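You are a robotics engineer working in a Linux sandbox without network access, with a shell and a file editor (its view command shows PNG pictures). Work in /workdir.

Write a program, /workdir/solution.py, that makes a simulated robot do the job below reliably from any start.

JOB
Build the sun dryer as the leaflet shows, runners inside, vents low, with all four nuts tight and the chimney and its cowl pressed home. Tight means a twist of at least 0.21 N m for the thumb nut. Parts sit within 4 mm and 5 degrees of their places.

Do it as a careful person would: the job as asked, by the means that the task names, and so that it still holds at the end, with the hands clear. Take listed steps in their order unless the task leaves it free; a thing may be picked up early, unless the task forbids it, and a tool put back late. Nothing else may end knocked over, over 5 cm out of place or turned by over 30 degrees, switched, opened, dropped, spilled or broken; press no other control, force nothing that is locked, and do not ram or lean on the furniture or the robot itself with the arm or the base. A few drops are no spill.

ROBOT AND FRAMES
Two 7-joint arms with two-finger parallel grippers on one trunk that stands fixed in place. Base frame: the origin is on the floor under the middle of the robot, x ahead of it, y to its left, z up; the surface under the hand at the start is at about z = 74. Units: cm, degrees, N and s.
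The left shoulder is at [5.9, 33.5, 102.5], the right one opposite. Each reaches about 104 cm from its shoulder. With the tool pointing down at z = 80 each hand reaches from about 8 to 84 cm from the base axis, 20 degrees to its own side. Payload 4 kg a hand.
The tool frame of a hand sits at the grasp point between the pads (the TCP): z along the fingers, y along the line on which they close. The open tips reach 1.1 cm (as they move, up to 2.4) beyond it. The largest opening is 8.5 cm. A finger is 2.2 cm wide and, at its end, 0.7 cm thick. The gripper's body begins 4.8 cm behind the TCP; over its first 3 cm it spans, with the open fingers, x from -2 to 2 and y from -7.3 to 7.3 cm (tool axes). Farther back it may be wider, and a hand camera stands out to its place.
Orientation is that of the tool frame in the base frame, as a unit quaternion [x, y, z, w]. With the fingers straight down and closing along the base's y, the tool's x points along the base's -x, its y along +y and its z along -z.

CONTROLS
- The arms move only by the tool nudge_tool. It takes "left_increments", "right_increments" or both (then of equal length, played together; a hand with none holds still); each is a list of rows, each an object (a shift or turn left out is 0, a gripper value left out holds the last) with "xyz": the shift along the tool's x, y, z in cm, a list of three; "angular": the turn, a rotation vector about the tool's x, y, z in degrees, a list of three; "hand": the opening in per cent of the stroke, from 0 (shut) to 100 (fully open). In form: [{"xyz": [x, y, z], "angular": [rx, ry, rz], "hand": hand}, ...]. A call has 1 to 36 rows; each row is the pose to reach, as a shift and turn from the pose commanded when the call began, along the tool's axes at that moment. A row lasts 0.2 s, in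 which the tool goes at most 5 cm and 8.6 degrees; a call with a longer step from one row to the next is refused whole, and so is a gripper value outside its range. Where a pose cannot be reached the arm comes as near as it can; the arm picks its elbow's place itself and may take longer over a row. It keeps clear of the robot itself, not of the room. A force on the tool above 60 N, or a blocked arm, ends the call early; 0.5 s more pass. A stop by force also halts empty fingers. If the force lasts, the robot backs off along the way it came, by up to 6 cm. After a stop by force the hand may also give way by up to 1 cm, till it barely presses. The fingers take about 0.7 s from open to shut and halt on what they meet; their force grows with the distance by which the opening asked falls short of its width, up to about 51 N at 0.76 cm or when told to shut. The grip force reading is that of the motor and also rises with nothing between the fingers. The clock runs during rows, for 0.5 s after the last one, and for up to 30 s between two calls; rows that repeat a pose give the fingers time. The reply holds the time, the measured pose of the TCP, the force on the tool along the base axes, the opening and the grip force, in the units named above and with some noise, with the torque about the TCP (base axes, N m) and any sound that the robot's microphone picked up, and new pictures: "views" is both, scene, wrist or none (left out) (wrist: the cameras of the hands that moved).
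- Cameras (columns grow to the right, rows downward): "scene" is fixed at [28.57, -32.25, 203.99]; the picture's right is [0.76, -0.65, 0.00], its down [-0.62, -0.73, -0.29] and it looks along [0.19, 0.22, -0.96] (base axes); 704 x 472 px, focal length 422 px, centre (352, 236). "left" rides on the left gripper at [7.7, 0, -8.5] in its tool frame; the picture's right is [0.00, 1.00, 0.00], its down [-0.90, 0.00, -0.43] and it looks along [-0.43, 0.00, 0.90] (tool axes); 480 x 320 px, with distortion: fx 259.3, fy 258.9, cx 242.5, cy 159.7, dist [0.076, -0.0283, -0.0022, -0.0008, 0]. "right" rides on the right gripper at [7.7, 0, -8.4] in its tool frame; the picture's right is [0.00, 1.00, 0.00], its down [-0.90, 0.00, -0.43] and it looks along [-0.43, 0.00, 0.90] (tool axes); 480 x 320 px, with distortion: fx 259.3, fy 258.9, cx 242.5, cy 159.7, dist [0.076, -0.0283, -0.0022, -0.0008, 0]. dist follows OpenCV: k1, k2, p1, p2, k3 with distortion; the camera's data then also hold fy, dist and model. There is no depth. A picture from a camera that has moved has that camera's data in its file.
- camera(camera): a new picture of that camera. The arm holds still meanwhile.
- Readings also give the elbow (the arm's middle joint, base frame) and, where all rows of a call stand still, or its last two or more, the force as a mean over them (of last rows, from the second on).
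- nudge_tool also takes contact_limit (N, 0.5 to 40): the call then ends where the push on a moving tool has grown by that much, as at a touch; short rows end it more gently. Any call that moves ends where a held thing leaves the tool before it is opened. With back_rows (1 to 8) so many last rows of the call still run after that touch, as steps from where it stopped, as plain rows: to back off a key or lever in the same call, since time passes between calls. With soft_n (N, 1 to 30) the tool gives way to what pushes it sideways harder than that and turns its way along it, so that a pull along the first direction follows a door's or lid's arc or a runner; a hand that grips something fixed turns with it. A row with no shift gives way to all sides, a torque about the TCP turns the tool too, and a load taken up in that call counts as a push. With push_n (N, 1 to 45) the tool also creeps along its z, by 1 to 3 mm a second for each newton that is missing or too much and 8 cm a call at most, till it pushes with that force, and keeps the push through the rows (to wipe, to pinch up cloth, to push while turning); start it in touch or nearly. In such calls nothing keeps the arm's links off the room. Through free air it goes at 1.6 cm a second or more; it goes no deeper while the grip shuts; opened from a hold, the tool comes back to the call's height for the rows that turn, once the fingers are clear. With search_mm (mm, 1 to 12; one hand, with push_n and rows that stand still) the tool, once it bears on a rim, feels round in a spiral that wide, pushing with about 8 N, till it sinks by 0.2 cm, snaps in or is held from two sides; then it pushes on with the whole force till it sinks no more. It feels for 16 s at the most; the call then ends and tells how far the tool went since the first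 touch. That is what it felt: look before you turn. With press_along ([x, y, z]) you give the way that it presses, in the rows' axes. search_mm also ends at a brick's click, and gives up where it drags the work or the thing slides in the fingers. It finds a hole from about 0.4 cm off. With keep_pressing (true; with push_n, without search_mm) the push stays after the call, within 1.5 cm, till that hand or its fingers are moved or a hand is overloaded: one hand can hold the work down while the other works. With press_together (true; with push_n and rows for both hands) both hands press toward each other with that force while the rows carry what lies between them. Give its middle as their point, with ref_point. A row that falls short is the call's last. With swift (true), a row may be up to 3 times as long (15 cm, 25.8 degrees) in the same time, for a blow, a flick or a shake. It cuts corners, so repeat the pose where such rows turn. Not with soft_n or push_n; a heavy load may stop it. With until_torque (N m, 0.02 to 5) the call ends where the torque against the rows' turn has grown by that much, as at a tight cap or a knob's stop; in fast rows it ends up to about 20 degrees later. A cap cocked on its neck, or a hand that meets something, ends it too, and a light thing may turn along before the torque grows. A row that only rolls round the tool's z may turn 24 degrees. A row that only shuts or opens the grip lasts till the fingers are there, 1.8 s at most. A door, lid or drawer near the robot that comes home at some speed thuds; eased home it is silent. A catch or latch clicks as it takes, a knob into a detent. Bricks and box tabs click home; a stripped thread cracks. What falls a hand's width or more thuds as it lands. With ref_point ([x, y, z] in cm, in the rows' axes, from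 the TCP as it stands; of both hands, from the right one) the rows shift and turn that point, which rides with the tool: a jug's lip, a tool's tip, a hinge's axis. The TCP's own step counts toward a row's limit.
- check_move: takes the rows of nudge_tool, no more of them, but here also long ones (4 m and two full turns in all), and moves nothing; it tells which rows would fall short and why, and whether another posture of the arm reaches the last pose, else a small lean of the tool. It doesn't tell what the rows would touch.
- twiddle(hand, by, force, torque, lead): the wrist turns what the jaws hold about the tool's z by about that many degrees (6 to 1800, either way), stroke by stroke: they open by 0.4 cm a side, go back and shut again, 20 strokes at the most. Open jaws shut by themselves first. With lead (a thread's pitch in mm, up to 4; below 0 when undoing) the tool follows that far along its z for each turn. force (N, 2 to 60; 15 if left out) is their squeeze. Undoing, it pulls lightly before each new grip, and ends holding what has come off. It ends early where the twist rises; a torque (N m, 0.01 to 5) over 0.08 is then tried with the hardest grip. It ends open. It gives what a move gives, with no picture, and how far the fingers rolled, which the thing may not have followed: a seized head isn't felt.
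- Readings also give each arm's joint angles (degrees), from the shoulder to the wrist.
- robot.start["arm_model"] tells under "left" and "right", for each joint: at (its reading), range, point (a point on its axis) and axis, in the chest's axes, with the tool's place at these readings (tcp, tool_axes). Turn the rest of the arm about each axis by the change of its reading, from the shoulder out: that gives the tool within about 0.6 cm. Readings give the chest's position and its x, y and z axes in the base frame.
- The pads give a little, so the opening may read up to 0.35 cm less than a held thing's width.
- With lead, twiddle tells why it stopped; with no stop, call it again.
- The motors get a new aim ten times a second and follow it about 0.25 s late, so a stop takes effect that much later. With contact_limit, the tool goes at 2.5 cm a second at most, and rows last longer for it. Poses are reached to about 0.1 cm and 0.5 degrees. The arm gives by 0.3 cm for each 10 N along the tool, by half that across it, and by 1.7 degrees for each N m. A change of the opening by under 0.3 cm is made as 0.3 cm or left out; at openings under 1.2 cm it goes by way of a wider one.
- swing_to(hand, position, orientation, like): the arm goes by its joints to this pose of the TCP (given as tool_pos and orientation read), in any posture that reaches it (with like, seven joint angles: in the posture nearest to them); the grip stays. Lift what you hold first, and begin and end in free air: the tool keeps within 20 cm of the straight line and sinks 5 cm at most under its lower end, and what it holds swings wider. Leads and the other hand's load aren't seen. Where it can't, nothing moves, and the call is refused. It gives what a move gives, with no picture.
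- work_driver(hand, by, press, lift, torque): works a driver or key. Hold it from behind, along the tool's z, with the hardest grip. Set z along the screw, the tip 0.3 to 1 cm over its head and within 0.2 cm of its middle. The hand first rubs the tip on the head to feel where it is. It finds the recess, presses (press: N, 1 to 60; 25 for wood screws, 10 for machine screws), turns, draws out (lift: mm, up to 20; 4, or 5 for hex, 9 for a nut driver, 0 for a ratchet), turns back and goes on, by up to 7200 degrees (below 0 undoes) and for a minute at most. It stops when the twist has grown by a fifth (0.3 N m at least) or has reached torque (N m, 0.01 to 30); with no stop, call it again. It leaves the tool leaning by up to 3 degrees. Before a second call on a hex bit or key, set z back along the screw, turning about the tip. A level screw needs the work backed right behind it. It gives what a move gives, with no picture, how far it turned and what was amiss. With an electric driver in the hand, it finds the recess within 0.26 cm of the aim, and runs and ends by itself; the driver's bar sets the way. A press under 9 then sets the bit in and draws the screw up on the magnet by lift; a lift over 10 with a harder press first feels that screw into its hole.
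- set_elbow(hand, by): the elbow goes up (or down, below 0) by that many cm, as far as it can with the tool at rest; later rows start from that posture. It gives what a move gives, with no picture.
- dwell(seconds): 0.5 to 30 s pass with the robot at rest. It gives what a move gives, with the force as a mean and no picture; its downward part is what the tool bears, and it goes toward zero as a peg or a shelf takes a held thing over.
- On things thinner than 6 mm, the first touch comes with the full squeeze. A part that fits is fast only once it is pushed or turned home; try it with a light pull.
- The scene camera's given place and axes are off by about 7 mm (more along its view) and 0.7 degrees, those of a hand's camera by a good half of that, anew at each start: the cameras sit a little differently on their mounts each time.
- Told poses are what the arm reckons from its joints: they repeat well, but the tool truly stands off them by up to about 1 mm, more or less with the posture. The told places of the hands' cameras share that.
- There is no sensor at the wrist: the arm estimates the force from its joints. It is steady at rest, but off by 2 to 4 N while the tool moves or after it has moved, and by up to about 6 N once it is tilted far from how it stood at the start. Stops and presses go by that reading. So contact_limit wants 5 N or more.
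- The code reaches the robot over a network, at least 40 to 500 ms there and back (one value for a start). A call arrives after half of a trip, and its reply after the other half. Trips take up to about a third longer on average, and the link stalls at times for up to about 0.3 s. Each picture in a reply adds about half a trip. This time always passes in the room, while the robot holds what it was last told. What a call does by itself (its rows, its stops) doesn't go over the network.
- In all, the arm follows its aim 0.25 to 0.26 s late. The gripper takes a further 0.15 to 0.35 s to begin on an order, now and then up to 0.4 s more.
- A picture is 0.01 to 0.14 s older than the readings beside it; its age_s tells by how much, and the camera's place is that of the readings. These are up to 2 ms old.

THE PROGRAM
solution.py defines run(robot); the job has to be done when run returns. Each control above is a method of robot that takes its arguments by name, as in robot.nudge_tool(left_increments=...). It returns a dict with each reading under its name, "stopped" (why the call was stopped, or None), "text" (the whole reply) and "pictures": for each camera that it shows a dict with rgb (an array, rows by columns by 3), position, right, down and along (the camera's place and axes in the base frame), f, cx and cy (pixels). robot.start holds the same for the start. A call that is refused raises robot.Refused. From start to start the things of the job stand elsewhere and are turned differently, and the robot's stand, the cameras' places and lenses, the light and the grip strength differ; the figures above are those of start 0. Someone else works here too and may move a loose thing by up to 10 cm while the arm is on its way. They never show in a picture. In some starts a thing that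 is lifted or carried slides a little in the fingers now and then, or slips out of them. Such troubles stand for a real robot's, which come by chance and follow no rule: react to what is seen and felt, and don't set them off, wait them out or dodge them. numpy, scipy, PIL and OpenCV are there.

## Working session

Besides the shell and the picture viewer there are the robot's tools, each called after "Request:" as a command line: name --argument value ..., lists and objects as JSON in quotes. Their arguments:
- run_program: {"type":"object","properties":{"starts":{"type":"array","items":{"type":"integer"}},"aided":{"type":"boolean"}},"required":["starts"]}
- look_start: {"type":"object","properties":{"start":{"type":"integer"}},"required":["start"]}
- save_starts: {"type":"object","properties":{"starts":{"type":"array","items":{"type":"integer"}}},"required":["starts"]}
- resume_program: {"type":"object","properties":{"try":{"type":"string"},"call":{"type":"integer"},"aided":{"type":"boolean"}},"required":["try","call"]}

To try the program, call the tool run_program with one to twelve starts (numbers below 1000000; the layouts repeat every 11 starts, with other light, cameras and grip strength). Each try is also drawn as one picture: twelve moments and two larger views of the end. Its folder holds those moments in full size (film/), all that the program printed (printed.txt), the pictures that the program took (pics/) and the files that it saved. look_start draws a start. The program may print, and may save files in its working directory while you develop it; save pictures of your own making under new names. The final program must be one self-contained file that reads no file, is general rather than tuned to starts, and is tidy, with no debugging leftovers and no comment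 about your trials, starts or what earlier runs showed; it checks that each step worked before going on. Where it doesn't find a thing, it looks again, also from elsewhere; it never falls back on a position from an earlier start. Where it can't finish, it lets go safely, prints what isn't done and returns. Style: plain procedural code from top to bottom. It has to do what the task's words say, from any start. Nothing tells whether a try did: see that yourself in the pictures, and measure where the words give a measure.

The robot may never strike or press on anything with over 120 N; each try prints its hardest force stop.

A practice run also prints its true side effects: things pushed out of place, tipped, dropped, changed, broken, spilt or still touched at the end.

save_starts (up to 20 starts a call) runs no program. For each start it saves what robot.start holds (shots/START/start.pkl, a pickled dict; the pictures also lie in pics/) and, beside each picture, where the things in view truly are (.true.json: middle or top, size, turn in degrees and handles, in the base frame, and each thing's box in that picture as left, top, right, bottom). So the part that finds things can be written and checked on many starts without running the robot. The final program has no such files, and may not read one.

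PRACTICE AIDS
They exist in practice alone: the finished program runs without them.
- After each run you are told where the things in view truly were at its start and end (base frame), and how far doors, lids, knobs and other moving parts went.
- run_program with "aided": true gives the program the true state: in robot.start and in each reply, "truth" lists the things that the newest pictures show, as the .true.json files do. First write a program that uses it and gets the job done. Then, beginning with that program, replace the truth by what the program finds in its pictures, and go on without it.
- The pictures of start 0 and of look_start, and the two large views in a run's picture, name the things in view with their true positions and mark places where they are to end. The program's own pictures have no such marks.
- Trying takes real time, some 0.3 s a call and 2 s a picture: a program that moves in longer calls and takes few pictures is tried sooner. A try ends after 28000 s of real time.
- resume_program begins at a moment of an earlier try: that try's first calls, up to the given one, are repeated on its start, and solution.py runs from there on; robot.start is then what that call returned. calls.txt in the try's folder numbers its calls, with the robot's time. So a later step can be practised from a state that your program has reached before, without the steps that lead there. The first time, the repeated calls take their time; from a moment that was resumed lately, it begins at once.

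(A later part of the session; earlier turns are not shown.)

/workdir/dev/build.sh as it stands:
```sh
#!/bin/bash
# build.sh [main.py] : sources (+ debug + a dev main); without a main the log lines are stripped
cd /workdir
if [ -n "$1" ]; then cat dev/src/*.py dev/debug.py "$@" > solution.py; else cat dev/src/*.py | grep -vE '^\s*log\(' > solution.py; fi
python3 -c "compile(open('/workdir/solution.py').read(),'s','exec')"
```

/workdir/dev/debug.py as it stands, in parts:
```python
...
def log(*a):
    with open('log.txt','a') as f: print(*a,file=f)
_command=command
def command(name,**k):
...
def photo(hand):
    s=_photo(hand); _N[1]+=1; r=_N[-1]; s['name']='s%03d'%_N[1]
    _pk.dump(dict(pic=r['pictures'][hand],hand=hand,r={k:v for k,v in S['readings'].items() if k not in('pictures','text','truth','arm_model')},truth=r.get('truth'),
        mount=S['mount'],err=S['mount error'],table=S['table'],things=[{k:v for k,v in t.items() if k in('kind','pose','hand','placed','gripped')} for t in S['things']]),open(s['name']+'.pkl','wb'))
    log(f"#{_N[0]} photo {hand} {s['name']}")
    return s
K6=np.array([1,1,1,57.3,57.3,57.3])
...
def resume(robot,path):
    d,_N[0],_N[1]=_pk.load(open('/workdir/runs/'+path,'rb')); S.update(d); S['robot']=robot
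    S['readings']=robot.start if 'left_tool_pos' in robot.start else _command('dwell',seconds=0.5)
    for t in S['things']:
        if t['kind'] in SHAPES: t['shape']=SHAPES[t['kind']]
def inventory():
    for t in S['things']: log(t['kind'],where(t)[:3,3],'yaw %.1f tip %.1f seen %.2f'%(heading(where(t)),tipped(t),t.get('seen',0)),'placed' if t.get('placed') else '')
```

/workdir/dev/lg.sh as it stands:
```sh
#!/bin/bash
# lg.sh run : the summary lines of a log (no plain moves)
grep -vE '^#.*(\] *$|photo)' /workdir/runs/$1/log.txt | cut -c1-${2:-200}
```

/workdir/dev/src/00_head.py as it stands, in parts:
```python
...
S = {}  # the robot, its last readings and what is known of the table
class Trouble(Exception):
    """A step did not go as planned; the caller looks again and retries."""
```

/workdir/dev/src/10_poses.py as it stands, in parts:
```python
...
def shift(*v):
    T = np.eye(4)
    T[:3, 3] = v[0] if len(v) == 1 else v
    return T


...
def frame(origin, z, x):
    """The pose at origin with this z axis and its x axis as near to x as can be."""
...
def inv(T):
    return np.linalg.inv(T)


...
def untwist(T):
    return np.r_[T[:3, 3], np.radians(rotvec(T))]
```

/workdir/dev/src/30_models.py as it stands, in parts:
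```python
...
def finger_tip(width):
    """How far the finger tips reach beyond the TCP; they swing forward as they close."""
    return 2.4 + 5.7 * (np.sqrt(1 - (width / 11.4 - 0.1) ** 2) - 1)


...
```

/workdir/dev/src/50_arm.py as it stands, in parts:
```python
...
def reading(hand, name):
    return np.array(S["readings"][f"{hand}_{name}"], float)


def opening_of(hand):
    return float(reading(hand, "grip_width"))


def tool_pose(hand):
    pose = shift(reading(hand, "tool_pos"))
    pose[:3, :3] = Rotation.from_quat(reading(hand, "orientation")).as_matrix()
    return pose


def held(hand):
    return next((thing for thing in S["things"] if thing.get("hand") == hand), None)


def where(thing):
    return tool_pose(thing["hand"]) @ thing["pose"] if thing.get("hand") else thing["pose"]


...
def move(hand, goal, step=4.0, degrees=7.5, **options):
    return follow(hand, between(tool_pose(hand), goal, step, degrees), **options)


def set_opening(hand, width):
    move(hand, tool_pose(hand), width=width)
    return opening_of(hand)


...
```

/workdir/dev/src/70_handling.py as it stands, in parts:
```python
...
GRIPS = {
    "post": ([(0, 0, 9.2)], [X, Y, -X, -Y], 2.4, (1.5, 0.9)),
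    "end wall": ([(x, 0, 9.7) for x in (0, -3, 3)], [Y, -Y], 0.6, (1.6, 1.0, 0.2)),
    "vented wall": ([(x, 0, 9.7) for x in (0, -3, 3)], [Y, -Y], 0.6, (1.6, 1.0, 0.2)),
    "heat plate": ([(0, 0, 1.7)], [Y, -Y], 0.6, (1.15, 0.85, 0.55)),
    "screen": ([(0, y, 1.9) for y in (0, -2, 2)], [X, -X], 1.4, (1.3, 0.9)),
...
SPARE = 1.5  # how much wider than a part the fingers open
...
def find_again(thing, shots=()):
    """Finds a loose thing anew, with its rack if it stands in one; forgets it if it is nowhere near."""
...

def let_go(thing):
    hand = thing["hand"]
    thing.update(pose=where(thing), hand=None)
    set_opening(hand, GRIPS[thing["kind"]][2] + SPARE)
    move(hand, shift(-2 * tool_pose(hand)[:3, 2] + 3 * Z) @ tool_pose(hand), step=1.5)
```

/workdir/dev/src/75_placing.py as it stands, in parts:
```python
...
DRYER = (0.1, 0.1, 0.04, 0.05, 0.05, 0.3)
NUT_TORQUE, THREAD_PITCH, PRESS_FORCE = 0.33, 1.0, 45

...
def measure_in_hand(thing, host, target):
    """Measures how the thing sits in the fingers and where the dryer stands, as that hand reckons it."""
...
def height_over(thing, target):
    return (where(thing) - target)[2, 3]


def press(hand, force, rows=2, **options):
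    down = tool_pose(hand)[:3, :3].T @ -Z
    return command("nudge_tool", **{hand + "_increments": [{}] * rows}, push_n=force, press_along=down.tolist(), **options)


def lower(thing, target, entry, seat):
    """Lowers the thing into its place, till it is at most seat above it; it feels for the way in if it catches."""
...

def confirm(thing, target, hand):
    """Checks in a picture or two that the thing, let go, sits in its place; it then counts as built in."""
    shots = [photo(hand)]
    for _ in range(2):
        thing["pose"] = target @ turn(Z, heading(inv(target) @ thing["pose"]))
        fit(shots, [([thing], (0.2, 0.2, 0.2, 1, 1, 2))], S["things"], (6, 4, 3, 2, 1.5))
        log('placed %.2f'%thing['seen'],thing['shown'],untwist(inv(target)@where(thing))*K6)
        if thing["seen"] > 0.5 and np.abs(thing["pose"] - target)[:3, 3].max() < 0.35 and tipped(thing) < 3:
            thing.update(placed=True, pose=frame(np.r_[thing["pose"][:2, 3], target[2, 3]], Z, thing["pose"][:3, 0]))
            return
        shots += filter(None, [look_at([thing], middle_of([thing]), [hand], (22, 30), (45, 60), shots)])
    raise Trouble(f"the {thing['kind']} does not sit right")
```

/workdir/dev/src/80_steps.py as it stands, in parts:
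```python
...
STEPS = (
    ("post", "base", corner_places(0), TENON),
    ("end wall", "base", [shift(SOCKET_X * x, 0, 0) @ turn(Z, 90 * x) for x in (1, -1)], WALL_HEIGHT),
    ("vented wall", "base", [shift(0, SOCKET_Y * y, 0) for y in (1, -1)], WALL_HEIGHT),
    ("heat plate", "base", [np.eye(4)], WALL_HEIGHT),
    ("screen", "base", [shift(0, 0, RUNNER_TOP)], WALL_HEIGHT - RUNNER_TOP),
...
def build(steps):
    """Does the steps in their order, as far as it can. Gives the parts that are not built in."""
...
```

```bash
cd /workdir; cat runs/013_start1/log.txt | cut -c1-330; cat runs/012_start1/log.txt | cut -c1-400 | tail -30
```

```text
#259 photo right s069
in hand 1 0.85 22.0 [-0.05 -0.01 -0.31  0.   -0.01  0.  ] host 0.86 all 0.83 [ 0.06  0.06 -0.01 -0.    0.01 -0.08]
[60.31  4.69 88.59]
#260 t=567.3 rt=3  r nudge n=5  p=[60.24, 4.76, 92.8] e=[-0.01, 0.01, 0.09, 0.0, 0.31, -0.0] F=[-0.6, 0.3, -1.1] T=[-0.12, -0.01, -0.18] w=2.68 q=[27, 58, -29, 38, 25, 88, 92] 
above h=1.69 [([60.3, 4.7, 91.2], -156.0, 0)]
#261 t=570.8 rt=7 roll r nudge n=10  p=[60.15, 4.78, 92.72] e=[-0.09, 0.02, -0.08, -0.13, -0.43, -127.16] F=[-1.4, -0.8, -0.6] T=[0.07, -0.01, 0.03] w=2.68 q=[20, 76, -103, 38, 92, 109, 176]  right hand out of reach, approached as far as the arm can: row 5 (row 5: joint 7 at its end (1 is at the shoulder); short by 0.1 cm and 15
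rolled h=1.61 [([60.2, 4.8, 91.2], -58.0, 1)]
#262 photo right s070
#263 t=572.7 rt=10  r nudge n=1  p=[60.27, 4.68, 92.51] e=[0.02, -0.07, 0.0, -0.19, -0.4, -0.0] F=[-1.1, 0.6, 0.1] T=[-0.07, 0.05, 0.01] w=2.68 q=[19, 76, -103, 39, 92, 108, 175] 
above h=1.40 [([60.3, 4.7, 90.9], -58.0, 1)]
#264 t=576.2 rt=16  r nudge n=11 {'contact_limit': 6} p=[60.23, 4.79, 91.65] e=[-0.02, 0.04, 0.14, -0.09, 0.17, 0.1] F=[-1.5, -0.1, 2.1] T=[0.01, 0.03, 0.01] w=2.68 q=[19, 77, -102, 39, 92, 108, 175] 
touch h=0.54 [([60.3, 4.9, 90.0], -58.0, 0)]
#265 t=577.8 rt=20 press r nudge n=2 {'push_n': 8, 'press_along': [-0.0018239270429182828, 0.0035598576056957714, 0.999992000319987]} p=[60.23, 4.78, 91.65] e=[0.0, -0.01, 0.0, 0.05, -0.1, 0.0] F=[-1.6, -0.3, 6.3] T=[0.0, 0.09, 0.0] w=2.68 q=[19, 77, -102, 39, 91, 108, 175] 
pressed h=0.54 [([60.3, 4.9, 90.0], -58.0, 0)]
#266 t=581.4 rt=32 roll r nudge n=4 {'push_n': 8} p=[60.22, 4.83, 91.61] e=[-0.01, 0.05, -0.04, -0.03, 0.02, -0.0] F=[-1.1, 0.3, 7.8] T=[-0.3, -0.11, 0.03] w=2.68 q=[19, 75, -94, 39, 83, 104, 85] 
turned h=0.50 [([60.3, 4.8, 90.0], -148.0, 0)]
#267 t=585.0 rt=43 roll r nudge n=4 {'push_n': 8} p=[60.25, 4.8, 91.58] e=[0.03, -0.03, -0.03, -0.02, -0.18, -0.1] F=[0.2, 0.0, 8.2] T=[-0.24, 0.11, 0.08] w=2.68 q=[18, 71, -83, 39, 73, 100, -4] 
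turned h=0.47 [([60.2, 4.7, 90.0], 122.0, 0)]
#268 t=588.5 rt=55 roll r nudge n=4 {'push_n': 8} p=[60.32, 4.75, 91.55] e=[0.07, -0.05, -0.03, 0.2, 0.36, -0.05] F=[-0.9, 0.1, 6.6] T=[-0.22, -0.02, 0.1] w=2.68 q=[19, 68, -70, 39, 61, 96, -92] 
turned h=0.44 [([60.2, 4.8, 90.0], 32.0, 0)]
#269 photo right s071
#270 t=591.2 rt=60 set_opening r nudge n=1  p=[60.31, 4.74, 91.55] e=[-0.01, -0.01, 0.0, 0.11, -0.04, 0.0] F=[-1.1, 1.9, -0.5] T=[-0.15, -0.25, 0.05] w=3.84 q=[19, 68, -70, 39, 61, 95, -92] 
open h=0.44 [([60.3, 4.8, 90.0], 32.0, 0)]
#271 t=597.2 rt=64 roll r nudge n=12  p=[60.26, 4.77, 91.03] e=[-0.05, 0.03, -0.52, 0.25, 0.09, 0.15] F=[-0.2, 0.4, -2.4] T=[-0.1, -0.06, 0.28] w=3.84 q=[18, 74, -90, 40, 79, 102, 175] 
#272 t=598.6 rt=66 set_opening r nudge n=1  p=[60.24, 4.81, 91.04] e=[-0.02, 0.04, 0.01, -0.05, -0.15, -0.15] F=[-1.0, 0.8, -1.4] T=[-0.13, -0.2, 0.25] w=2.64 q=[18, 74, -90, 40, 79, 102, 175] 
closed h=-0.07 [([60.2, 4.8, 90.0], 32.0, 0)]
#273 t=606.9 rt=103 roll r nudge n=12 {'push_n': 4, 'until_torque': 0.3} p=[60.3, 4.78, 90.95] e=[0.06, -0.03, -0.09, -0.34, -0.01, 0.37] F=[-1.0, 0.5, 2.9] T=[-0.14, -0.03, 0.18] w=2.64 q=[22, 63, -50, 40, 43, 89, -86] 
turned h=-0.16 [([60.3, 4.8, 89.9], 122.0, 0)]
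#274 t=609.2 rt=110 set_opening r nudge n=1  p=[60.29, 4.78, 90.94] e=[-0.01, 0.0, -0.01, -0.11, 0.03, -0.11] F=[-1.3, 0.7, -1.4] T=[-0.08, -0.05, 0.04] w=3.84 q=[22, 63, -50, 40, 43, 89, -87] 
open h=-0.17 [([60.3, 4.8, 89.9], 122.0, 0)]
#275 t=615.1 rt=134 roll r nudge n=12  p=[60.26, 4.73, 90.84] e=[-0.03, -0.05, -0.1, 0.14, 0.07, -0.1] F=[-1.4, 0.6, 3.6] T=[-0.09, -0.01, -0.07] w=3.84 q=[18, 72, -84, 40, 74, 100, 176] 
#276 t=616.9 rt=140 set_opening r nudge n=1  p=[60.29, 4.75, 90.98] e=[0.03, 0.02, 0.14, 0.15, -0.05, 0.15] F=[0.1, 0.2, 7.0] T=[0.05, 0.22, -0.03] w=2.68 q=[18, 72, -84, 40, 74, 100, 176] 
closed h=-0.13 [([60.3, 4.8, 89.9], 122.0, 0)]
#277 t=619.3 rt=151 roll r nudge n=12 {'push_n': 4, 'until_torque': 0.3} p=[60.28, 4.75, 90.97] e=[-0.01, 0.0, -0.01, 0.08, 0.15, -116.17] F=[-2.3, 1.3, 0.9] T=[0.0, -0.3, -0.08] w=2.68 q=[18, 71, -81, 40, 71, 98, 150] stopped in row 2 (right hand): the torque grew by the amount asked; the commanded pose is now the measured one
turned h=-0.14 [([60.3, 4.8, 89.9], 96.0, 0)]
[60.23  4.77 88.59]
hover [('thumb', [60.4, 4.6, 93.6], -156.0, 1, {})]
#259 t=567.2 rt=191  r nudge n=5  p=[60.17, 4.77, 92.95] e=[-0.03, -0.01, 0.03, 0.02, 0.32, -0.08] F=[-1.0, -0.4, -2.0] T=[-0.07, -0.12, -0.12] w=2.68 q=[27, 58, -29, 38, 25, 88, 92] 
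above [('thumb', [60.2, 4.7, 91.4], -156.0, 0, {})]
#260 photo left s069
#261 t=570.8 rt=196  r nudge n=10 {'contact_limit': 6} p=[60.16, 4.86, 92.02] e=[-0.04, 0.08, -0.0, -0.4, -0.13, -0.08] F=[-1.2, 0.4, -1.4] T=[-0.07, -0.17, -0.11] w=2.68 q=[27, 58, -29, 39, 25, 86, 91] 
0.5968003412115905
touch [('thumb', [60.3, 4.8, 90.5], -156.0, 0, {})]
#262 photo left s070
#263 t=596.6 rt=245  r twidd n=0 {'by': 720, 'force': 15, 'torque': 0.33, 'lead': 1.0} p=[60.14, 4.77, 91.72]  F=[-1.1, 0.1, -2.0] T=[-0.08, -0.21, 0.07] w=0.51 q=[31, 56, -12, 41, 10, 83, 7] the grip shut on nothing fingers rolled: 270.0 strokes: 2
0.29647411528283385
tw [('thumb', [57.8, 2.4, 89.2], 103.0, 0, {})]
#264 photo left s071
#265 t=646.4 rt=311  r twidd n=0 {'by': 720, 'force': 15, 'torque': 0.33, 'lead': 1.0} p=[60.23, 4.91, 91.67]  F=[-1.5, 0.4, -0.8] T=[-0.07, -0.04, -0.01] w=1.27 q=[43, 56, 24, 42, -19, 84, -161]  fingers rolled: 720.0 strokes: 5
0.24689203396307846
tw [('thumb', [57.9, 2.3, 89.1], 103.0, 0, {})]
#266 photo left s072
#267 t=706.3 rt=395  r twidd n=0 {'by': 720, 'force': 15, 'torque': 0.33, 'lead': 1.0} p=[60.27, 4.95, 91.63]  F=[-0.1, 1.4, -0.7] T=[-0.27, -0.01, -0.13] w=1.27 q=[44, 56, 26, 44, -20, 83, -161]  fingers rolled: 720.0 strokes: 5
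0.20785480234309262
tw [('thumb', [57.9, 2.3, 89.1], 103.0, 0, {})]
#268 photo left s073
```

```bash
cd /workdir; cat > dev/m2.py <<'EOF'
def peek(tag,hand='right'):
    r=_command('camera',camera=hand)
    log(tag,'h=%.2f'%height_over(nut,target),[t for t in r['truth'] if 'nut' in t['name'] and t['centre'][2]>85])
def run(robot):
    global nut,target
    resume(robot,'011_start1/state_nut.pk')
    nut=held('right'); hand='right'; entry=1.1
    measure_in_hand(nut,S['base'],S['base']['pose']@nut['bound for'])
    target=S['base']['pose']@nut['bound for']
    lower(nut,target,entry,0.75); peek('lowered')
    for i in range(3):
        command('twiddle',hand=hand,by=1080,force=15,torque=0.35,lead=1.0); peek('tw'); photo(hand)
EOF
dev/build.sh dev/m2.py
```

```text
(no output)
```

Request:
resume_program --try "011_start1" --call 258 --aided true

```text
start 1: the program ran to its end; ended at 760 s after 14 calls; force stops 0; side effects: none; picture: runs/014_start1/film.png
truly, at the start (base frame, cm): dryer base middle [51.4, -8.6, 75.2], turned -89.0 degrees; corner post middle [51.9, -29.0, 82.4], turned -90.0 degrees; corner post middle [57.1, -29.1, 82.4], turned -90.0 degrees; corner post middle [62.3, -29.1, 82.4], turned -90.0 degrees; corner post middle [67.5, -29.1, 82.4], turned -90.0 degrees; end wall middle [68.1, -8.4, 80.3], turned 90.0 degrees; vented wall middle [75.5, -8.4, 80.3], turned -90.0 degrees; end wall middle [71.5, -8.4, 80.3], turned 90.0 degrees; vented wall middle [78.9, -8.4, 80.3], turned -90.0 degrees; heat plate middle [65.3, 30.4, 75.4], turned -177.0 degrees; drying screen middle [38.5, -50.2, 75.4], turned -86.0 degrees; drying screen middle [63.9, -53.7, 75.4], turned 110.0 degrees; glazed lid middle [38.6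, 35.1, 75.9], turned -86.0 degrees; thermometer middle [32.0, -10.5, 75.7], turned -163.0 degrees; thumb nut middle [24.9, 13.3, 74.8], turned -122.0 degrees; thumb nut middle [45.6, 14.2, 74.8], turned 140.0 degrees
truly, at the end (base frame, cm): dryer base middle [51.4, -8.6, 75.2], turned -89.0 degrees; corner post middle [41.9, 4.4, 82.2], turned -90.0 degrees; corner post middle [42.5, -22.0, 82.2], turned 1.0 degrees; corner post middle [60.3, 4.8, 82.2], turned 179.0 degrees; vented wall middle [60.6, -8.5, 81.9], turned -89.0 degrees; vented wall middle [42.2, -8.9, 81.9], turned -89.0 degrees; heat plate middle [51.2, -8.5, 77.8], turned 91.0 degrees; drying screen middle [51.3, -8.7, 82.2], turned -88.0 degrees; drying screen middle [51.4, -8.7, 85.0], turned 92.0 degrees; glazed lid middle [51.4, -8.7, 89.3], turned -89.0 degrees; thermometer middle [32.0, -10.5, 75.7], turned -163.0 degrees; thumb nut middle [60.3, 4.8, 89.4], turned 175.0 degrees; thumb nut middle [45.6, 14.2, 74.8], turned 140.0 degrees; thumb nut middle [69.1, 7.8, 74.8], turned 10.0 degrees; thumb nut middle [76.3, 16.8, 74.8], turned -42.0 degrees; chimney middle [29.8, -25.3, 75.8], turned -153.0 degrees
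```

```bash
cd /workdir; cat runs/014_start1/log.txt | cut -c1-420; ls runs/014_start1
```

```text
#259 photo right s069
in hand 1 0.85 22.0 [-0.06 -0.01 -0.3   0.    0.    0.  ] host 0.86 all 0.83 [ 0.06  0.06 -0.01 -0.    0.01 -0.08]
#260 t=567.3 rt=3 lower r nudge n=5 {'contact_limit': 9} p=[60.25, 4.77, 92.79] e=[0.01, 0.02, 0.08, 0.01, 0.32, 0.0] F=[-0.1, -0.5, -0.6] T=[0.0, 0.09, -0.11] w=2.68 q=[27, 58, -29, 38, 25, 88, 92] 
#261 t=569.5 rt=7 lower r nudge n=7 {'contact_limit': 7} p=[60.23, 4.81, 91.64] e=[-0.01, 0.06, 0.13, -0.27, -0.06, 0.0] F=[0.1, 1.1, 0.6] T=[-0.02, 0.14, -0.21] w=2.68 q=[27, 58, -29, 40, 25, 86, 91] 
#262 t=570.7 rt=10 lower r nudge n=2 {'contact_limit': 9} p=[60.23, 4.76, 91.64] e=[-0.01, 0.01, 0.63, 0.05, -0.19, 0.0] F=[-1.2, 2.9, 9.1] T=[-0.47, 0.2, -0.22] w=2.68 q=[26, 58, -29, 40, 25, 85, 91] 
lowered None [-0.02  0.01  0.53  0.17 -0.1   0.  ]
lowered h=0.53 [{'name': 'thumb nut', 'centre': [60.3, 4.7, 90.0], 'size': [2.9, 2.9, 1.7], 'yaw': -156.0, 'tilt': 0, 'foot_top_z': [89.2, 90.9]}]
#263 t=636.9 rt=137  r twidd n=0 {'by': 1080, 'force': 15, 'torque': 0.35, 'lead': 1.0} p=[60.21, 4.75, 91.42]  F=[-0.6, 1.0, -0.6] T=[-0.27, 0.03, -0.1] w=3.95 q=[42, 56, 24, 43, -20, 84, -160]  fingers rolled: 990.0 strokes: 6
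tw h=0.31 [{'name': 'thumb nut', 'centre': [60.3, 4.7, 89.8], 'size': [2.9, 2.9, 1.7], 'yaw': -65.0, 'tilt': 0, 'foot_top_z': [88.9, 90.6]}]
#264 photo right s070
#265 t=697.1 rt=244  r twidd n=0 {'by': 1080, 'force': 15, 'torque': 0.35, 'lead': 1.0} p=[60.15, 4.76, 91.32]  F=[-1.4, 0.1, -0.4] T=[0.09, -0.29, 0.02] w=4.01 q=[42, 56, 24, 42, -20, 84, -159]  fingers rolled: 720.0 strokes: 5
tw h=0.21 [{'name': 'thumb nut', 'centre': [60.3, 4.7, 89.6], 'size': [2.9, 2.9, 1.7], 'yaw': -64.0, 'tilt': 0, 'foot_top_z': [88.7, 90.4]}]
#266 photo right s071
#267 t=759.2 rt=353  r twidd n=0 {'by': 1080, 'force': 15, 'torque': 0.35, 'lead': 1.0} p=[60.22, 4.78, 91.33]  F=[-2.0, 1.4, -0.8] T=[-0.19, -0.34, 0.01] w=4.08 q=[36, 56, 5, 41, -5, 84, -59] the twist at the wrist rose to the torque asked for fingers rolled: 464.0 strokes: 6
tw h=0.22 [{'name': 'thumb nut', 'centre': [60.3, 4.8, 89.4], 'size': [2.9, 2.9, 1.7], 'yaw': 175.0, 'tilt': 0, 'foot_top_z': [88.6, 90.3]}]
#268 photo right s072
calls.txt
film
film.png
log.txt
pics
printed.txt
s069.pkl
s070.pkl
s071.pkl
s072.pkl
solution.py
```

```bash
cd /workdir; cat > dev/m2.py <<'EOF'
def peek(tag,hand='right'):
    r=_command('camera',camera=hand)
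    log(tag,[(t['centre'],t['yaw']) for t in r['truth'] if 'nut' in t['name'] and t['centre'][2]>85])
def run(robot):
    resume(robot,'011_start1/state_nut.pk')
    hand='right'
    set_opening(hand,0); command('dwell',seconds=1); log(reading(hand,'wrist_torque')); peek('closed')
    for i in range(22):
        r=command('nudge_tool',right_increments=[{'angular':[0,0,1.5 if i<12 else 5]}]*3)
        if i%3==2: peek('t')
        if 'crack' in r['text']: break
EOF
dev/build.sh dev/m2.py
```

```text
(no output)
```

Request:
resume_program --try "014_start1" --call 271 --aided true

```text
start 1: the program ran to its end; ended at 797 s after 32 calls; force stops 0; side effects: sun nut1 is still touched; picture: runs/015_start1/film.png
truly, at the start (base frame, cm): dryer base middle [51.4, -8.6, 75.2], turned -89.0 degrees; corner post middle [51.9, -29.0, 82.4], turned -90.0 degrees; corner post middle [57.1, -29.1, 82.4], turned -90.0 degrees; corner post middle [62.3, -29.1, 82.4], turned -90.0 degrees; corner post middle [67.5, -29.1, 82.4], turned -90.0 degrees; end wall middle [68.1, -8.4, 80.3], turned 90.0 degrees; vented wall middle [75.5, -8.4, 80.3], turned -90.0 degrees; end wall middle [71.5, -8.4, 80.3], turned 90.0 degrees; vented wall middle [78.9, -8.4, 80.3], turned -90.0 degrees; heat plate middle [65.3, 30.4, 75.4], turned -177.0 degrees; drying screen middle [38.5, -50.2, 75.4], turned -86.0 degrees; drying screen middle [63.9, -53.7, 75.4], turned 110.0 degrees; glazed lid middle [38.6, 35.1, 75.9], turned -86.0 degrees; thermometer middle [32.0, -10.5, 75.7], turned -163.0 degrees; thumb nut middle [24.9, 13.3, 74.8], turned -122.0 degrees; thumb nut middle [45.6, 14.2, 74.8], turned 140.0 degrees
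truly, at the end (base frame, cm): dryer base middle [51.4, -8.6, 75.2], turned -89.0 degrees; corner post middle [41.9, 4.4, 82.2], turned -89.0 degrees; vented wall middle [60.5, -8.5, 81.9], turned -89.0 degrees; vented wall middle [42.1, -8.8, 81.9], turned -89.0 degrees; heat plate middle [51.2, -8.5, 77.8], turned 91.0 degrees; drying screen middle [51.2, -8.7, 82.2], turned -89.0 degrees; drying screen middle [51.3, -8.6, 85.0], turned 91.0 degrees; glazed lid middle [51.3, -8.6, 89.3], turned -90.0 degrees; thermometer middle [32.0, -10.5, 75.7], turned -163.0 degrees; thumb nut middle [60.3, 4.8, 89.5], turned 137.0 degrees; thumb nut middle [45.6, 14.2, 74.8], turned 140.0 degrees; thumb nut middle [69.1, 7.8, 74.8], turned 10.0 degrees; thumb nut middle [76.3, 16.8, 74.8], turned -42.0 degrees; chimney middle [29.8, -25.3, 75.8], turned -153.0 degrees; cowl middle [34.1, 12.2, 76.1], turned 6.0 degrees; peg board middle [57.1, 14.3, 75.0], turned -87.0 degrees
```

```bash
cd /workdir; tail -8 runs/014_start1/calls.txt | cut -c1-200; cat runs/015_start1/log.txt | cut -c1-320
```

```text
265 637.2 s camera
266 637.6 s camera
267 697.1 s twiddle
268 697.4 s camera
269 697.8 s camera
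270 759.2 s twiddle
271 759.5 s camera
272 759.9 s camera
#259 t=761.2 rt=371 set_opening r nudge n=1  p=[60.23, 4.79, 91.3] e=[0.0, 0.01, 0.01, -0.0, 0.0, -0.11] F=[-1.7, 1.0, -0.8] T=[0.02, -0.24, -0.07] w=2.68 q=[36, 56, 5, 41, -5, 84, -59] 
[ 0.02 -0.22  0.04]
closed [([60.3, 4.8, 89.4], 175.0)]
#261 t=764.8 rt=383  r nudge n=3  p=[60.23, 4.79, 91.3] e=[0.0, 0.01, 0.0, 0.01, -0.01, 0.55] F=[-1.1, 0.5, -0.5] T=[-0.25, -0.13, 0.39] w=2.68 q=[36, 56, 6, 41, -5, 84, -60] 
#262 t=766.2 rt=388  r nudge n=3  p=[60.23, 4.79, 91.3] e=[0.0, 0.0, 0.0, 0.01, -0.0, 0.08] F=[-0.8, -0.4, 1.4] T=[-0.04, -0.08, 0.4] w=2.68 q=[36, 56, 6, 41, -5, 84, -61] 
#263 t=767.6 rt=393  r nudge n=3  p=[60.23, 4.8, 91.3] e=[0.0, 0.01, 0.0, 0.0, -0.0, -0.03] F=[-1.5, 1.0, 0.3] T=[-0.3, -0.18, 0.38] w=2.68 q=[36, 56, 6, 41, -6, 84, -63] 
t [([60.3, 4.8, 89.4], 172.0)]
#264 t=769.5 rt=399  r nudge n=3  p=[60.23, 4.8, 91.3] e=[0.0, 0.0, 0.0, 0.01, -0.01, 0.3] F=[-0.3, 0.8, 0.7] T=[-0.06, 0.06, 0.38] w=2.68 q=[36, 56, 6, 41, -6, 84, -64] 
#265 t=770.8 rt=404  r nudge n=3  p=[60.23, 4.81, 91.3] e=[0.0, 0.01, 0.0, 0.0, -0.0, -0.06] F=[-0.7, 0.0, 1.2] T=[-0.22, 0.1, 0.46] w=2.68 q=[37, 56, 7, 41, -6, 84, -65] 
#266 t=772.2 rt=409  r nudge n=3  p=[60.23, 4.81, 91.3] e=[0.0, 0.0, 0.0, 0.0, -0.0, -0.06] F=[-0.5, 0.9, -1.4] T=[-0.37, 0.12, 0.42] w=2.68 q=[37, 56, 7, 41, -6, 84, -67] 
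t [([60.3, 4.8, 89.4], 168.0)]
#267 t=774.1 rt=415  r nudge n=3  p=[60.23, 4.82, 91.3] e=[0.0, 0.01, 0.0, -0.03, -0.11, -0.06] F=[-0.1, 0.4, 0.3] T=[-0.22, 0.25, 0.51] w=2.68 q=[37, 56, 7, 41, -6, 84, -68] 
#268 t=775.5 rt=419  r nudge n=3  p=[60.23, 4.82, 91.3] e=[0.0, 0.0, 0.0, 0.0, -0.0, 0.16] F=[-0.7, 0.3, -0.8] T=[-0.07, 0.11, 0.47] w=2.68 q=[37, 56, 8, 41, -7, 84, -70] 
#269 t=776.9 rt=424  r nudge n=3  p=[60.23, 4.82, 91.3] e=[0.0, 0.0, 0.0, 0.0, -0.0, -0.06] F=[-0.1, -0.2, -1.0] T=[0.13, 0.01, 0.48] w=2.68 q=[37, 56, 8, 41, -7, 84, -71] 
t [([60.3, 4.8, 89.4], 164.0)]
#270 t=778.7 rt=430  r nudge n=3  p=[60.23, 4.82, 91.29] e=[0.0, 0.0, -0.01, 0.0, -0.0, 0.16] F=[1.1, -0.5, -0.5] T=[-0.12, 0.23, 0.55] w=2.68 q=[37, 56, 8, 41, -7, 84, -72] 
#271 t=780.1 rt=434  r nudge n=3  p=[60.23, 4.82, 91.3] e=[0.0, 0.0, 0.01, 0.04, 0.1, 0.27] F=[1.5, 2.5, -0.5] T=[0.05, 0.03, 0.49] w=2.68 q=[37, 56, 8, 41, -7, 83, -74] 
#272 t=781.5 rt=439  r nudge n=3  p=[60.23, 4.82, 91.3] e=[0.0, 0.0, 0.0, 0.11, -0.05, -0.35] F=[0.0, 3.3, 0.0] T=[-0.01, -0.17, 0.57] w=2.68 q=[37, 56, 8, 41, -8, 83, -75] 
t [([60.3, 4.8, 89.4], 160.0)]
#273 t=783.3 rt=445  r nudge n=3  p=[60.24, 4.82, 91.3] e=[0.01, 0.0, 0.0, -0.03, -0.13, 0.17] F=[0.5, 3.3, -1.1] T=[-0.07, -0.02, 0.62] w=2.68 q=[38, 56, 9, 41, -8, 83, -80] 
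#274 t=784.7 rt=449  r nudge n=3  p=[60.25, 4.82, 91.3] e=[0.01, 0.0, 0.0, 0.16, 0.03, 0.18] F=[1.5, 2.4, -0.6] T=[0.02, 0.0, 0.7] w=2.72 q=[38, 56, 10, 42, -9, 83, -84] 
#275 t=786.1 rt=454  r nudge n=3  p=[60.26, 4.83, 91.29] e=[0.01, 0.01, -0.01, -0.04, 0.13, 0.03] F=[-0.2, 3.9, 0.1] T=[-0.08, -0.27, 0.72] w=2.72 q=[38, 56, 11, 41, -10, 84, -89] 
t [([60.3, 4.8, 89.4], 146.0)]
#276 t=787.9 rt=462  r nudge n=3  p=[60.27, 4.83, 91.3] e=[0.01, 0.0, 0.01, 0.11, -0.09, -0.03] F=[0.0, 3.6, -0.7] T=[0.02, -0.24, 0.82] w=2.72 q=[38, 56, 12, 41, -11, 83, -94] 
#277 t=789.3 rt=467  r nudge n=3  p=[60.31, 4.79, 91.31] e=[0.04, -0.04, 0.01, -0.05, -0.12, -0.06] F=[1.4, 4.3, -0.1] T=[-0.29, 0.05, 0.7] w=2.75 q=[38, 56, 13, 42, -11, 83, -98] 
#278 t=790.7 rt=473  r nudge n=3  p=[60.33, 4.73, 91.31] e=[0.02, -0.06, 0.0, -0.18, 0.11, -0.09] F=[1.9, 1.9, -0.8] T=[-0.15, 0.12, 0.58] w=2.79 q=[39, 56, 14, 41, -12, 84, -103] 
t [([60.3, 4.8, 89.5], 138.0)]
#279 t=792.5 rt=480  r nudge n=3  p=[60.31, 4.82, 91.31] e=[-0.02, 0.09, 0.0, 0.1, -0.09, -0.23] F=[1.8, 1.5, -2.4] T=[-0.23, -0.29, 0.48] w=2.83 q=[39, 56, 15, 42, -13, 83, -108] 
#280 t=793.9 rt=484  r nudge n=3  p=[60.31, 4.84, 91.32] e=[0.0, 0.02, 0.01, -0.23, -0.12, 0.04] F=[3.9, 3.5, -0.5] T=[0.0, -0.13, 0.35] w=2.89 q=[40, 56, 16, 41, -13, 84, -113] 
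#281 t=795.3 rt=488  r nudge n=3  p=[60.32, 4.77, 91.31] e=[0.01, -0.07, -0.01, 0.16, 0.15, -0.43] F=[3.3, 1.3, -0.5] T=[-0.11, -0.14, 0.29] w=2.89 q=[40, 56, 17, 42, -14, 84, -118] 
t [([60.3, 4.8, 89.5], 137.0)]
#282 t=797.1 rt=493  r nudge n=3  p=[60.32, 4.77, 91.31] e=[0.0, 0.0, 0.0, 0.09, -0.1, -0.03] F=[2.2, 3.6, -1.8] T=[-0.44, -0.35, 0.33] w=2.89 q=[40, 56, 18, 42, -15, 84, -122] 
```

```bash
cd /workdir; python3 - <<'EOF'
import re
p='dev/src/75_placing.py'; s=open(p).read()
s=s.replace('''NUT_TORQUE, THREAD_PITCH, PRESS_FORCE = 0.33, 1.0, 45''','''NUT_TORQUE, NUT_TIGHT, THREAD_PITCH, PRESS_FORCE = 0.4, 0.28, 1.0, 45''')
s=s.replace('''def confirm(thing, target, hand):''','''def twist_borne(hand):
    """Grips hard, turns on a little and gives the twist that this takes."""
    idle = command("dwell", seconds=0.5)[hand + "_wrist_torque"][2]
    set_opening(hand, 0)
    return command("nudge_tool", **{hand + "_increments": [{"angular": [0, 0, 3]}] * 4})[hand + "_wrist_torque"][2] - idle


def screw_on(nut, target, entry):
    """Sets the nut on its stud, takes it anew square to the stud and turns it till it is tight."""
    hand, width = nut["hand"], GRIPS["nut"][2]
    lower(nut, target, entry, entry - 0.35)
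    grip_point = target[:3, 3] + (height_over(nut, target) + 0.45 + finger_tip(width)) * Z
    set_opening(hand, width + SPARE)
    nut.update(pose=target, hand=None)
    for _ in range(2):
        move(hand, frame(grip_point, -Z, tool_pose(hand)[:3, 0]), step=0.5)
    for _ in range(7):
        stopped = command("twiddle", hand=hand, by=1080, torque=NUT_TORQUE, lead=THREAD_PITCH)["stopped"]
        if opening_of(hand) < width - 0.5:
            break
        nut["placed"] = bool(stopped) and twist_borne(hand) > NUT_TIGHT
        if nut["placed"]:
            break
    withdraw(hand, width + SPARE)
    if not nut.get("placed"):
        find_again(nut)
        raise Trouble("the nut did not come tight")


def press_home(thing, target, entry):
    """Sets a push fit into its hole and presses it home."""
    lower(thing, target, entry, entry - 0.15)
    press(thing["hand"], PRESS_FORCE, rows=8)
    log('pressed',untwist(inv(target)@where(thing))*K6)
    let_go(thing)


def confirm(thing, target, hand):''')
open(p,'w').write(s)
p='dev/src/70_handling.py'; s=open(p).read()
s=s.replace('''def let_go(thing):
    hand = thing["hand"]
    thing.update(pose=where(thing), hand=None)
    set_opening(hand, GRIPS[thing["kind"]][2] + SPARE)
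    move(hand, shift(-2 * tool_pose(hand)[:3, 2] + 3 * Z) @ tool_pose(hand), step=1.5)
''','''def withdraw(hand, width):
    set_opening(hand, width)
    move(hand, shift(-2 * tool_pose(hand)[:3, 2] + 3 * Z) @ tool_pose(hand), step=1.5)


def let_go(thing):
    hand = thing["hand"]
    thing.update(pose=where(thing), hand=None)
    withdraw(hand, GRIPS[thing["kind"]][2] + SPARE)
''')
open(p,'w').write(s)
EOF
cat > dev/m1.py <<'EOF'
def run(robot):
    resume(robot,'011_start1/state_7.pk')
    inventory()
    log(build(STEPS[8:]))
EOF
dev/build.sh dev/m1.py; grep -n "" runs/011_start1/log.txt | grep -E "CHECKPOINT" ; sed -n 245,252p runs/011_start1/calls.txt
```

```text
25:CHECKPOINT 5 call 206
61:CHECKPOINT 6 call 231
86:CHECKPOINT 7 call 249
99:CHECKPOINT nut call 258
245 518.7 s nudge_tool
246 520.3 s nudge_tool
247 521.7 s nudge_tool
248 523.5 s nudge_tool
249 523.7 s camera
250 550.9 s nudge_tool
251 553.3 s nudge_tool
252 553.6 s camera
```

Request:
resume_program --try "011_start1" --call 249 --aided true

```text
start 1: the program ran to its end; ended at 529 s after 1 calls; force stops 0; side effects: none; picture: runs/016_start1/film.png
truly, at the start (base frame, cm): dryer base middle [51.4, -8.6, 75.2], turned -89.0 degrees; corner post middle [51.9, -29.0, 82.4], turned -90.0 degrees; corner post middle [57.1, -29.1, 82.4], turned -90.0 degrees; corner post middle [62.3, -29.1, 82.4], turned -90.0 degrees; corner post middle [67.5, -29.1, 82.4], turned -90.0 degrees; end wall middle [68.1, -8.4, 80.3], turned 90.0 degrees; vented wall middle [75.5, -8.4, 80.3], turned -90.0 degrees; end wall middle [71.5, -8.4, 80.3], turned 90.0 degrees; vented wall middle [78.9, -8.4, 80.3], turned -90.0 degrees; heat plate middle [65.3, 30.4, 75.4], turned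 -177.0 degrees; drying screen middle [38.5, -50.2, 75.4], turned -86.0 degrees; drying screen middle [63.9, -53.7, 75.4], turned 110.0 degrees; glazed lid middle [38.6, 35.1, 75.9], turned -86.0 degrees; thermometer middle [32.0, -10.5, 75.7], turned -163.0 degrees; thumb nut middle [24.9, 13.3, 74.8], turned -122.0 degrees; thumb nut middle [45.6, 14.2, 74.8], turned 140.0 degrees
truly, at the end (base frame, cm): dryer base middle [51.4, -8.6, 75.2], turned -89.0 degrees; corner post middle [41.9, 4.4, 82.2], turned -89.0 degrees; corner post middle [42.4, -22.0, 82.2], turned 1.0 degrees; end wall middle [51.1, 4.2, 81.9], turned -179.0 degrees; vented wall middle [60.6, -8.4, 81.9], turned -89.0 degrees; vented wall middle [42.2, -8.8, 81.9], turned -89.0 degrees; heat plate middle [51.2, -8.5, 77.8], turned 91.0 degrees; drying screen middle [51.2, -8.7, 82.2], turned -88.0 degrees; drying screen middle [51.3, -8.7, 85.0], turned 92.0 degrees; glazed lid middle [51.3, -8.7, 89.3], turned -89.0 degrees; thermometer middle [32.0, -10.5, 75.7], turned -163.0 degrees; thumb nut middle [24.9, 13.3, 74.8], turned -122.0 degrees; thumb nut middle [45.6, 14.2, 74.8], turned 140.0 degrees; thumb nut middle [76.3, 16.8, 74.8], turned -42.0 degrees; chimney middle [29.8, -25.3, 75.8], turned -153.0 degrees; cowl middle [34.1, 12.2, 76.1], turned 6.0 degrees
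no free way for the left hand; trying again
no free way for the left hand; trying again
no free way for the left hand; trying again
no free way for the left hand; trying again
no free way for the left hand; trying again
no free way for the left hand; trying again
no free way for the left hand; trying again
```

```bash
cd /workdir; cat runs/016_start1/printed.txt | tail -20; dev/lg.sh 016_start1 260
```

```text
no free way for the left hand; trying again
no free way for the left hand; trying again
no free way for the left hand; trying again
no free way for the left hand; trying again
no free way for the left hand; trying again
no free way for the left hand; trying again
no free way for the left hand; trying again
base [51.4  -8.69 76.33] yaw -88.8 tip 0.1 seen 0.28 placed
lid [51.34 -8.68 87.33] yaw -89.1 tip 0.0 seen 0.91 placed
heat plate [51.3  -8.44 76.45] yaw 91.2 tip 0.1 seen 0.00 placed
screen [51.42 -8.65 83.53] yaw -88.4 tip 0.0 seen 0.88 placed
screen [51.43 -8.68 80.73] yaw 91.4 tip 0.1 seen 0.00 placed
leaflet [85.54 33.78 74.  ] yaw -1.1 tip 0.0 seen 0.84 
post [41.84  4.41 76.34] yaw -88.6 tip 0.1 seen 0.86 placed
post [ 42.46 -22.05  76.37] yaw 1.2 tip 0.1 seen 0.76 placed
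post [60.36  4.71 76.31] yaw -179.0 tip 0.1 seen 0.00 placed
post [ 60.83 -21.65  76.37] yaw 91.2 tip 0.1 seen 0.00 placed
post rack [ 59.65 -29.04  74.  ] yaw 89.9 tip 0.0 seen 0.00 
end wall [51.06  4.51 76.31] yaw -178.8 tip 0.1 seen 0.73 placed
end wall [ 51.75 -21.94  76.36] yaw 1.3 tip 0.1 seen 0.71 placed
vented wall [60.63 -8.57 76.31] yaw 91.1 tip 0.1 seen 0.00 placed
vented wall [42.22 -8.75 76.37] yaw 91.1 tip 0.1 seen 0.69 placed
wall rack [73.75 -8.42 74.  ] yaw 90.0 tip 0.0 seen 0.00 
nut [76.34 16.79 73.99] yaw -17.2 tip 0.3 seen 0.94 
nut [69.13  7.78 74.  ] yaw -11.2 tip 0.1 seen 0.95 
nut [45.6  14.26 73.97] yaw -17.3 tip 0.8 seen 0.91 
nut [24.95 13.31 74.07] yaw -4.0 tip 0.1 seen 0.75 
chimney [ 32.67 -23.78  75.9 ] yaw 27.2 tip 92.2 seen 0.88 
cowl [34.13 12.23 73.93] yaw -0.0 tip 0.3 seen 0.98 
thermometer [ 31.84 -10.46  73.69] yaw -0.1 tip 1.2 seen 0.59 
nut stand [57.1  14.34 73.96] yaw -176.7 tip 0.1 seen 0.85 
block [31.51  0.04 74.  ] yaw 0.1 tip 0.0 seen 0.75 
RELAY chimney left [41.  22.  74.5] 0 52.16019353127063 39.99999999999999
TROUBLE no free way for the left hand
RELAY chimney left [41.  22.  74.5] 0 52.16019353127063 39.99999999999999
TROUBLE no free way for the left hand
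RELAY chimney left [41.  22.  74.5] 0 52.16019353127063 39.99999999999999
TROUBLE no free way for the left hand
RELAY chimney left [41.  22.  74.5] 0 52.16019353127063 39.99999999999999
TROUBLE no free way for the left hand
RELAY chimney left [41.  22.  74.5] 0 52.16019353127063 39.99999999999999
TROUBLE no free way for the left hand
RELAY chimney left [41.  22.  74.5] 0 52.16019353127063 39.99999999999999
TROUBLE no free way for the left hand
RELAY chimney left [41.  22.  74.5] 0 52.16019353127063 39.99999999999999
TROUBLE no free way for the left hand
['chimney', 'thermometer', 'cowl']
```

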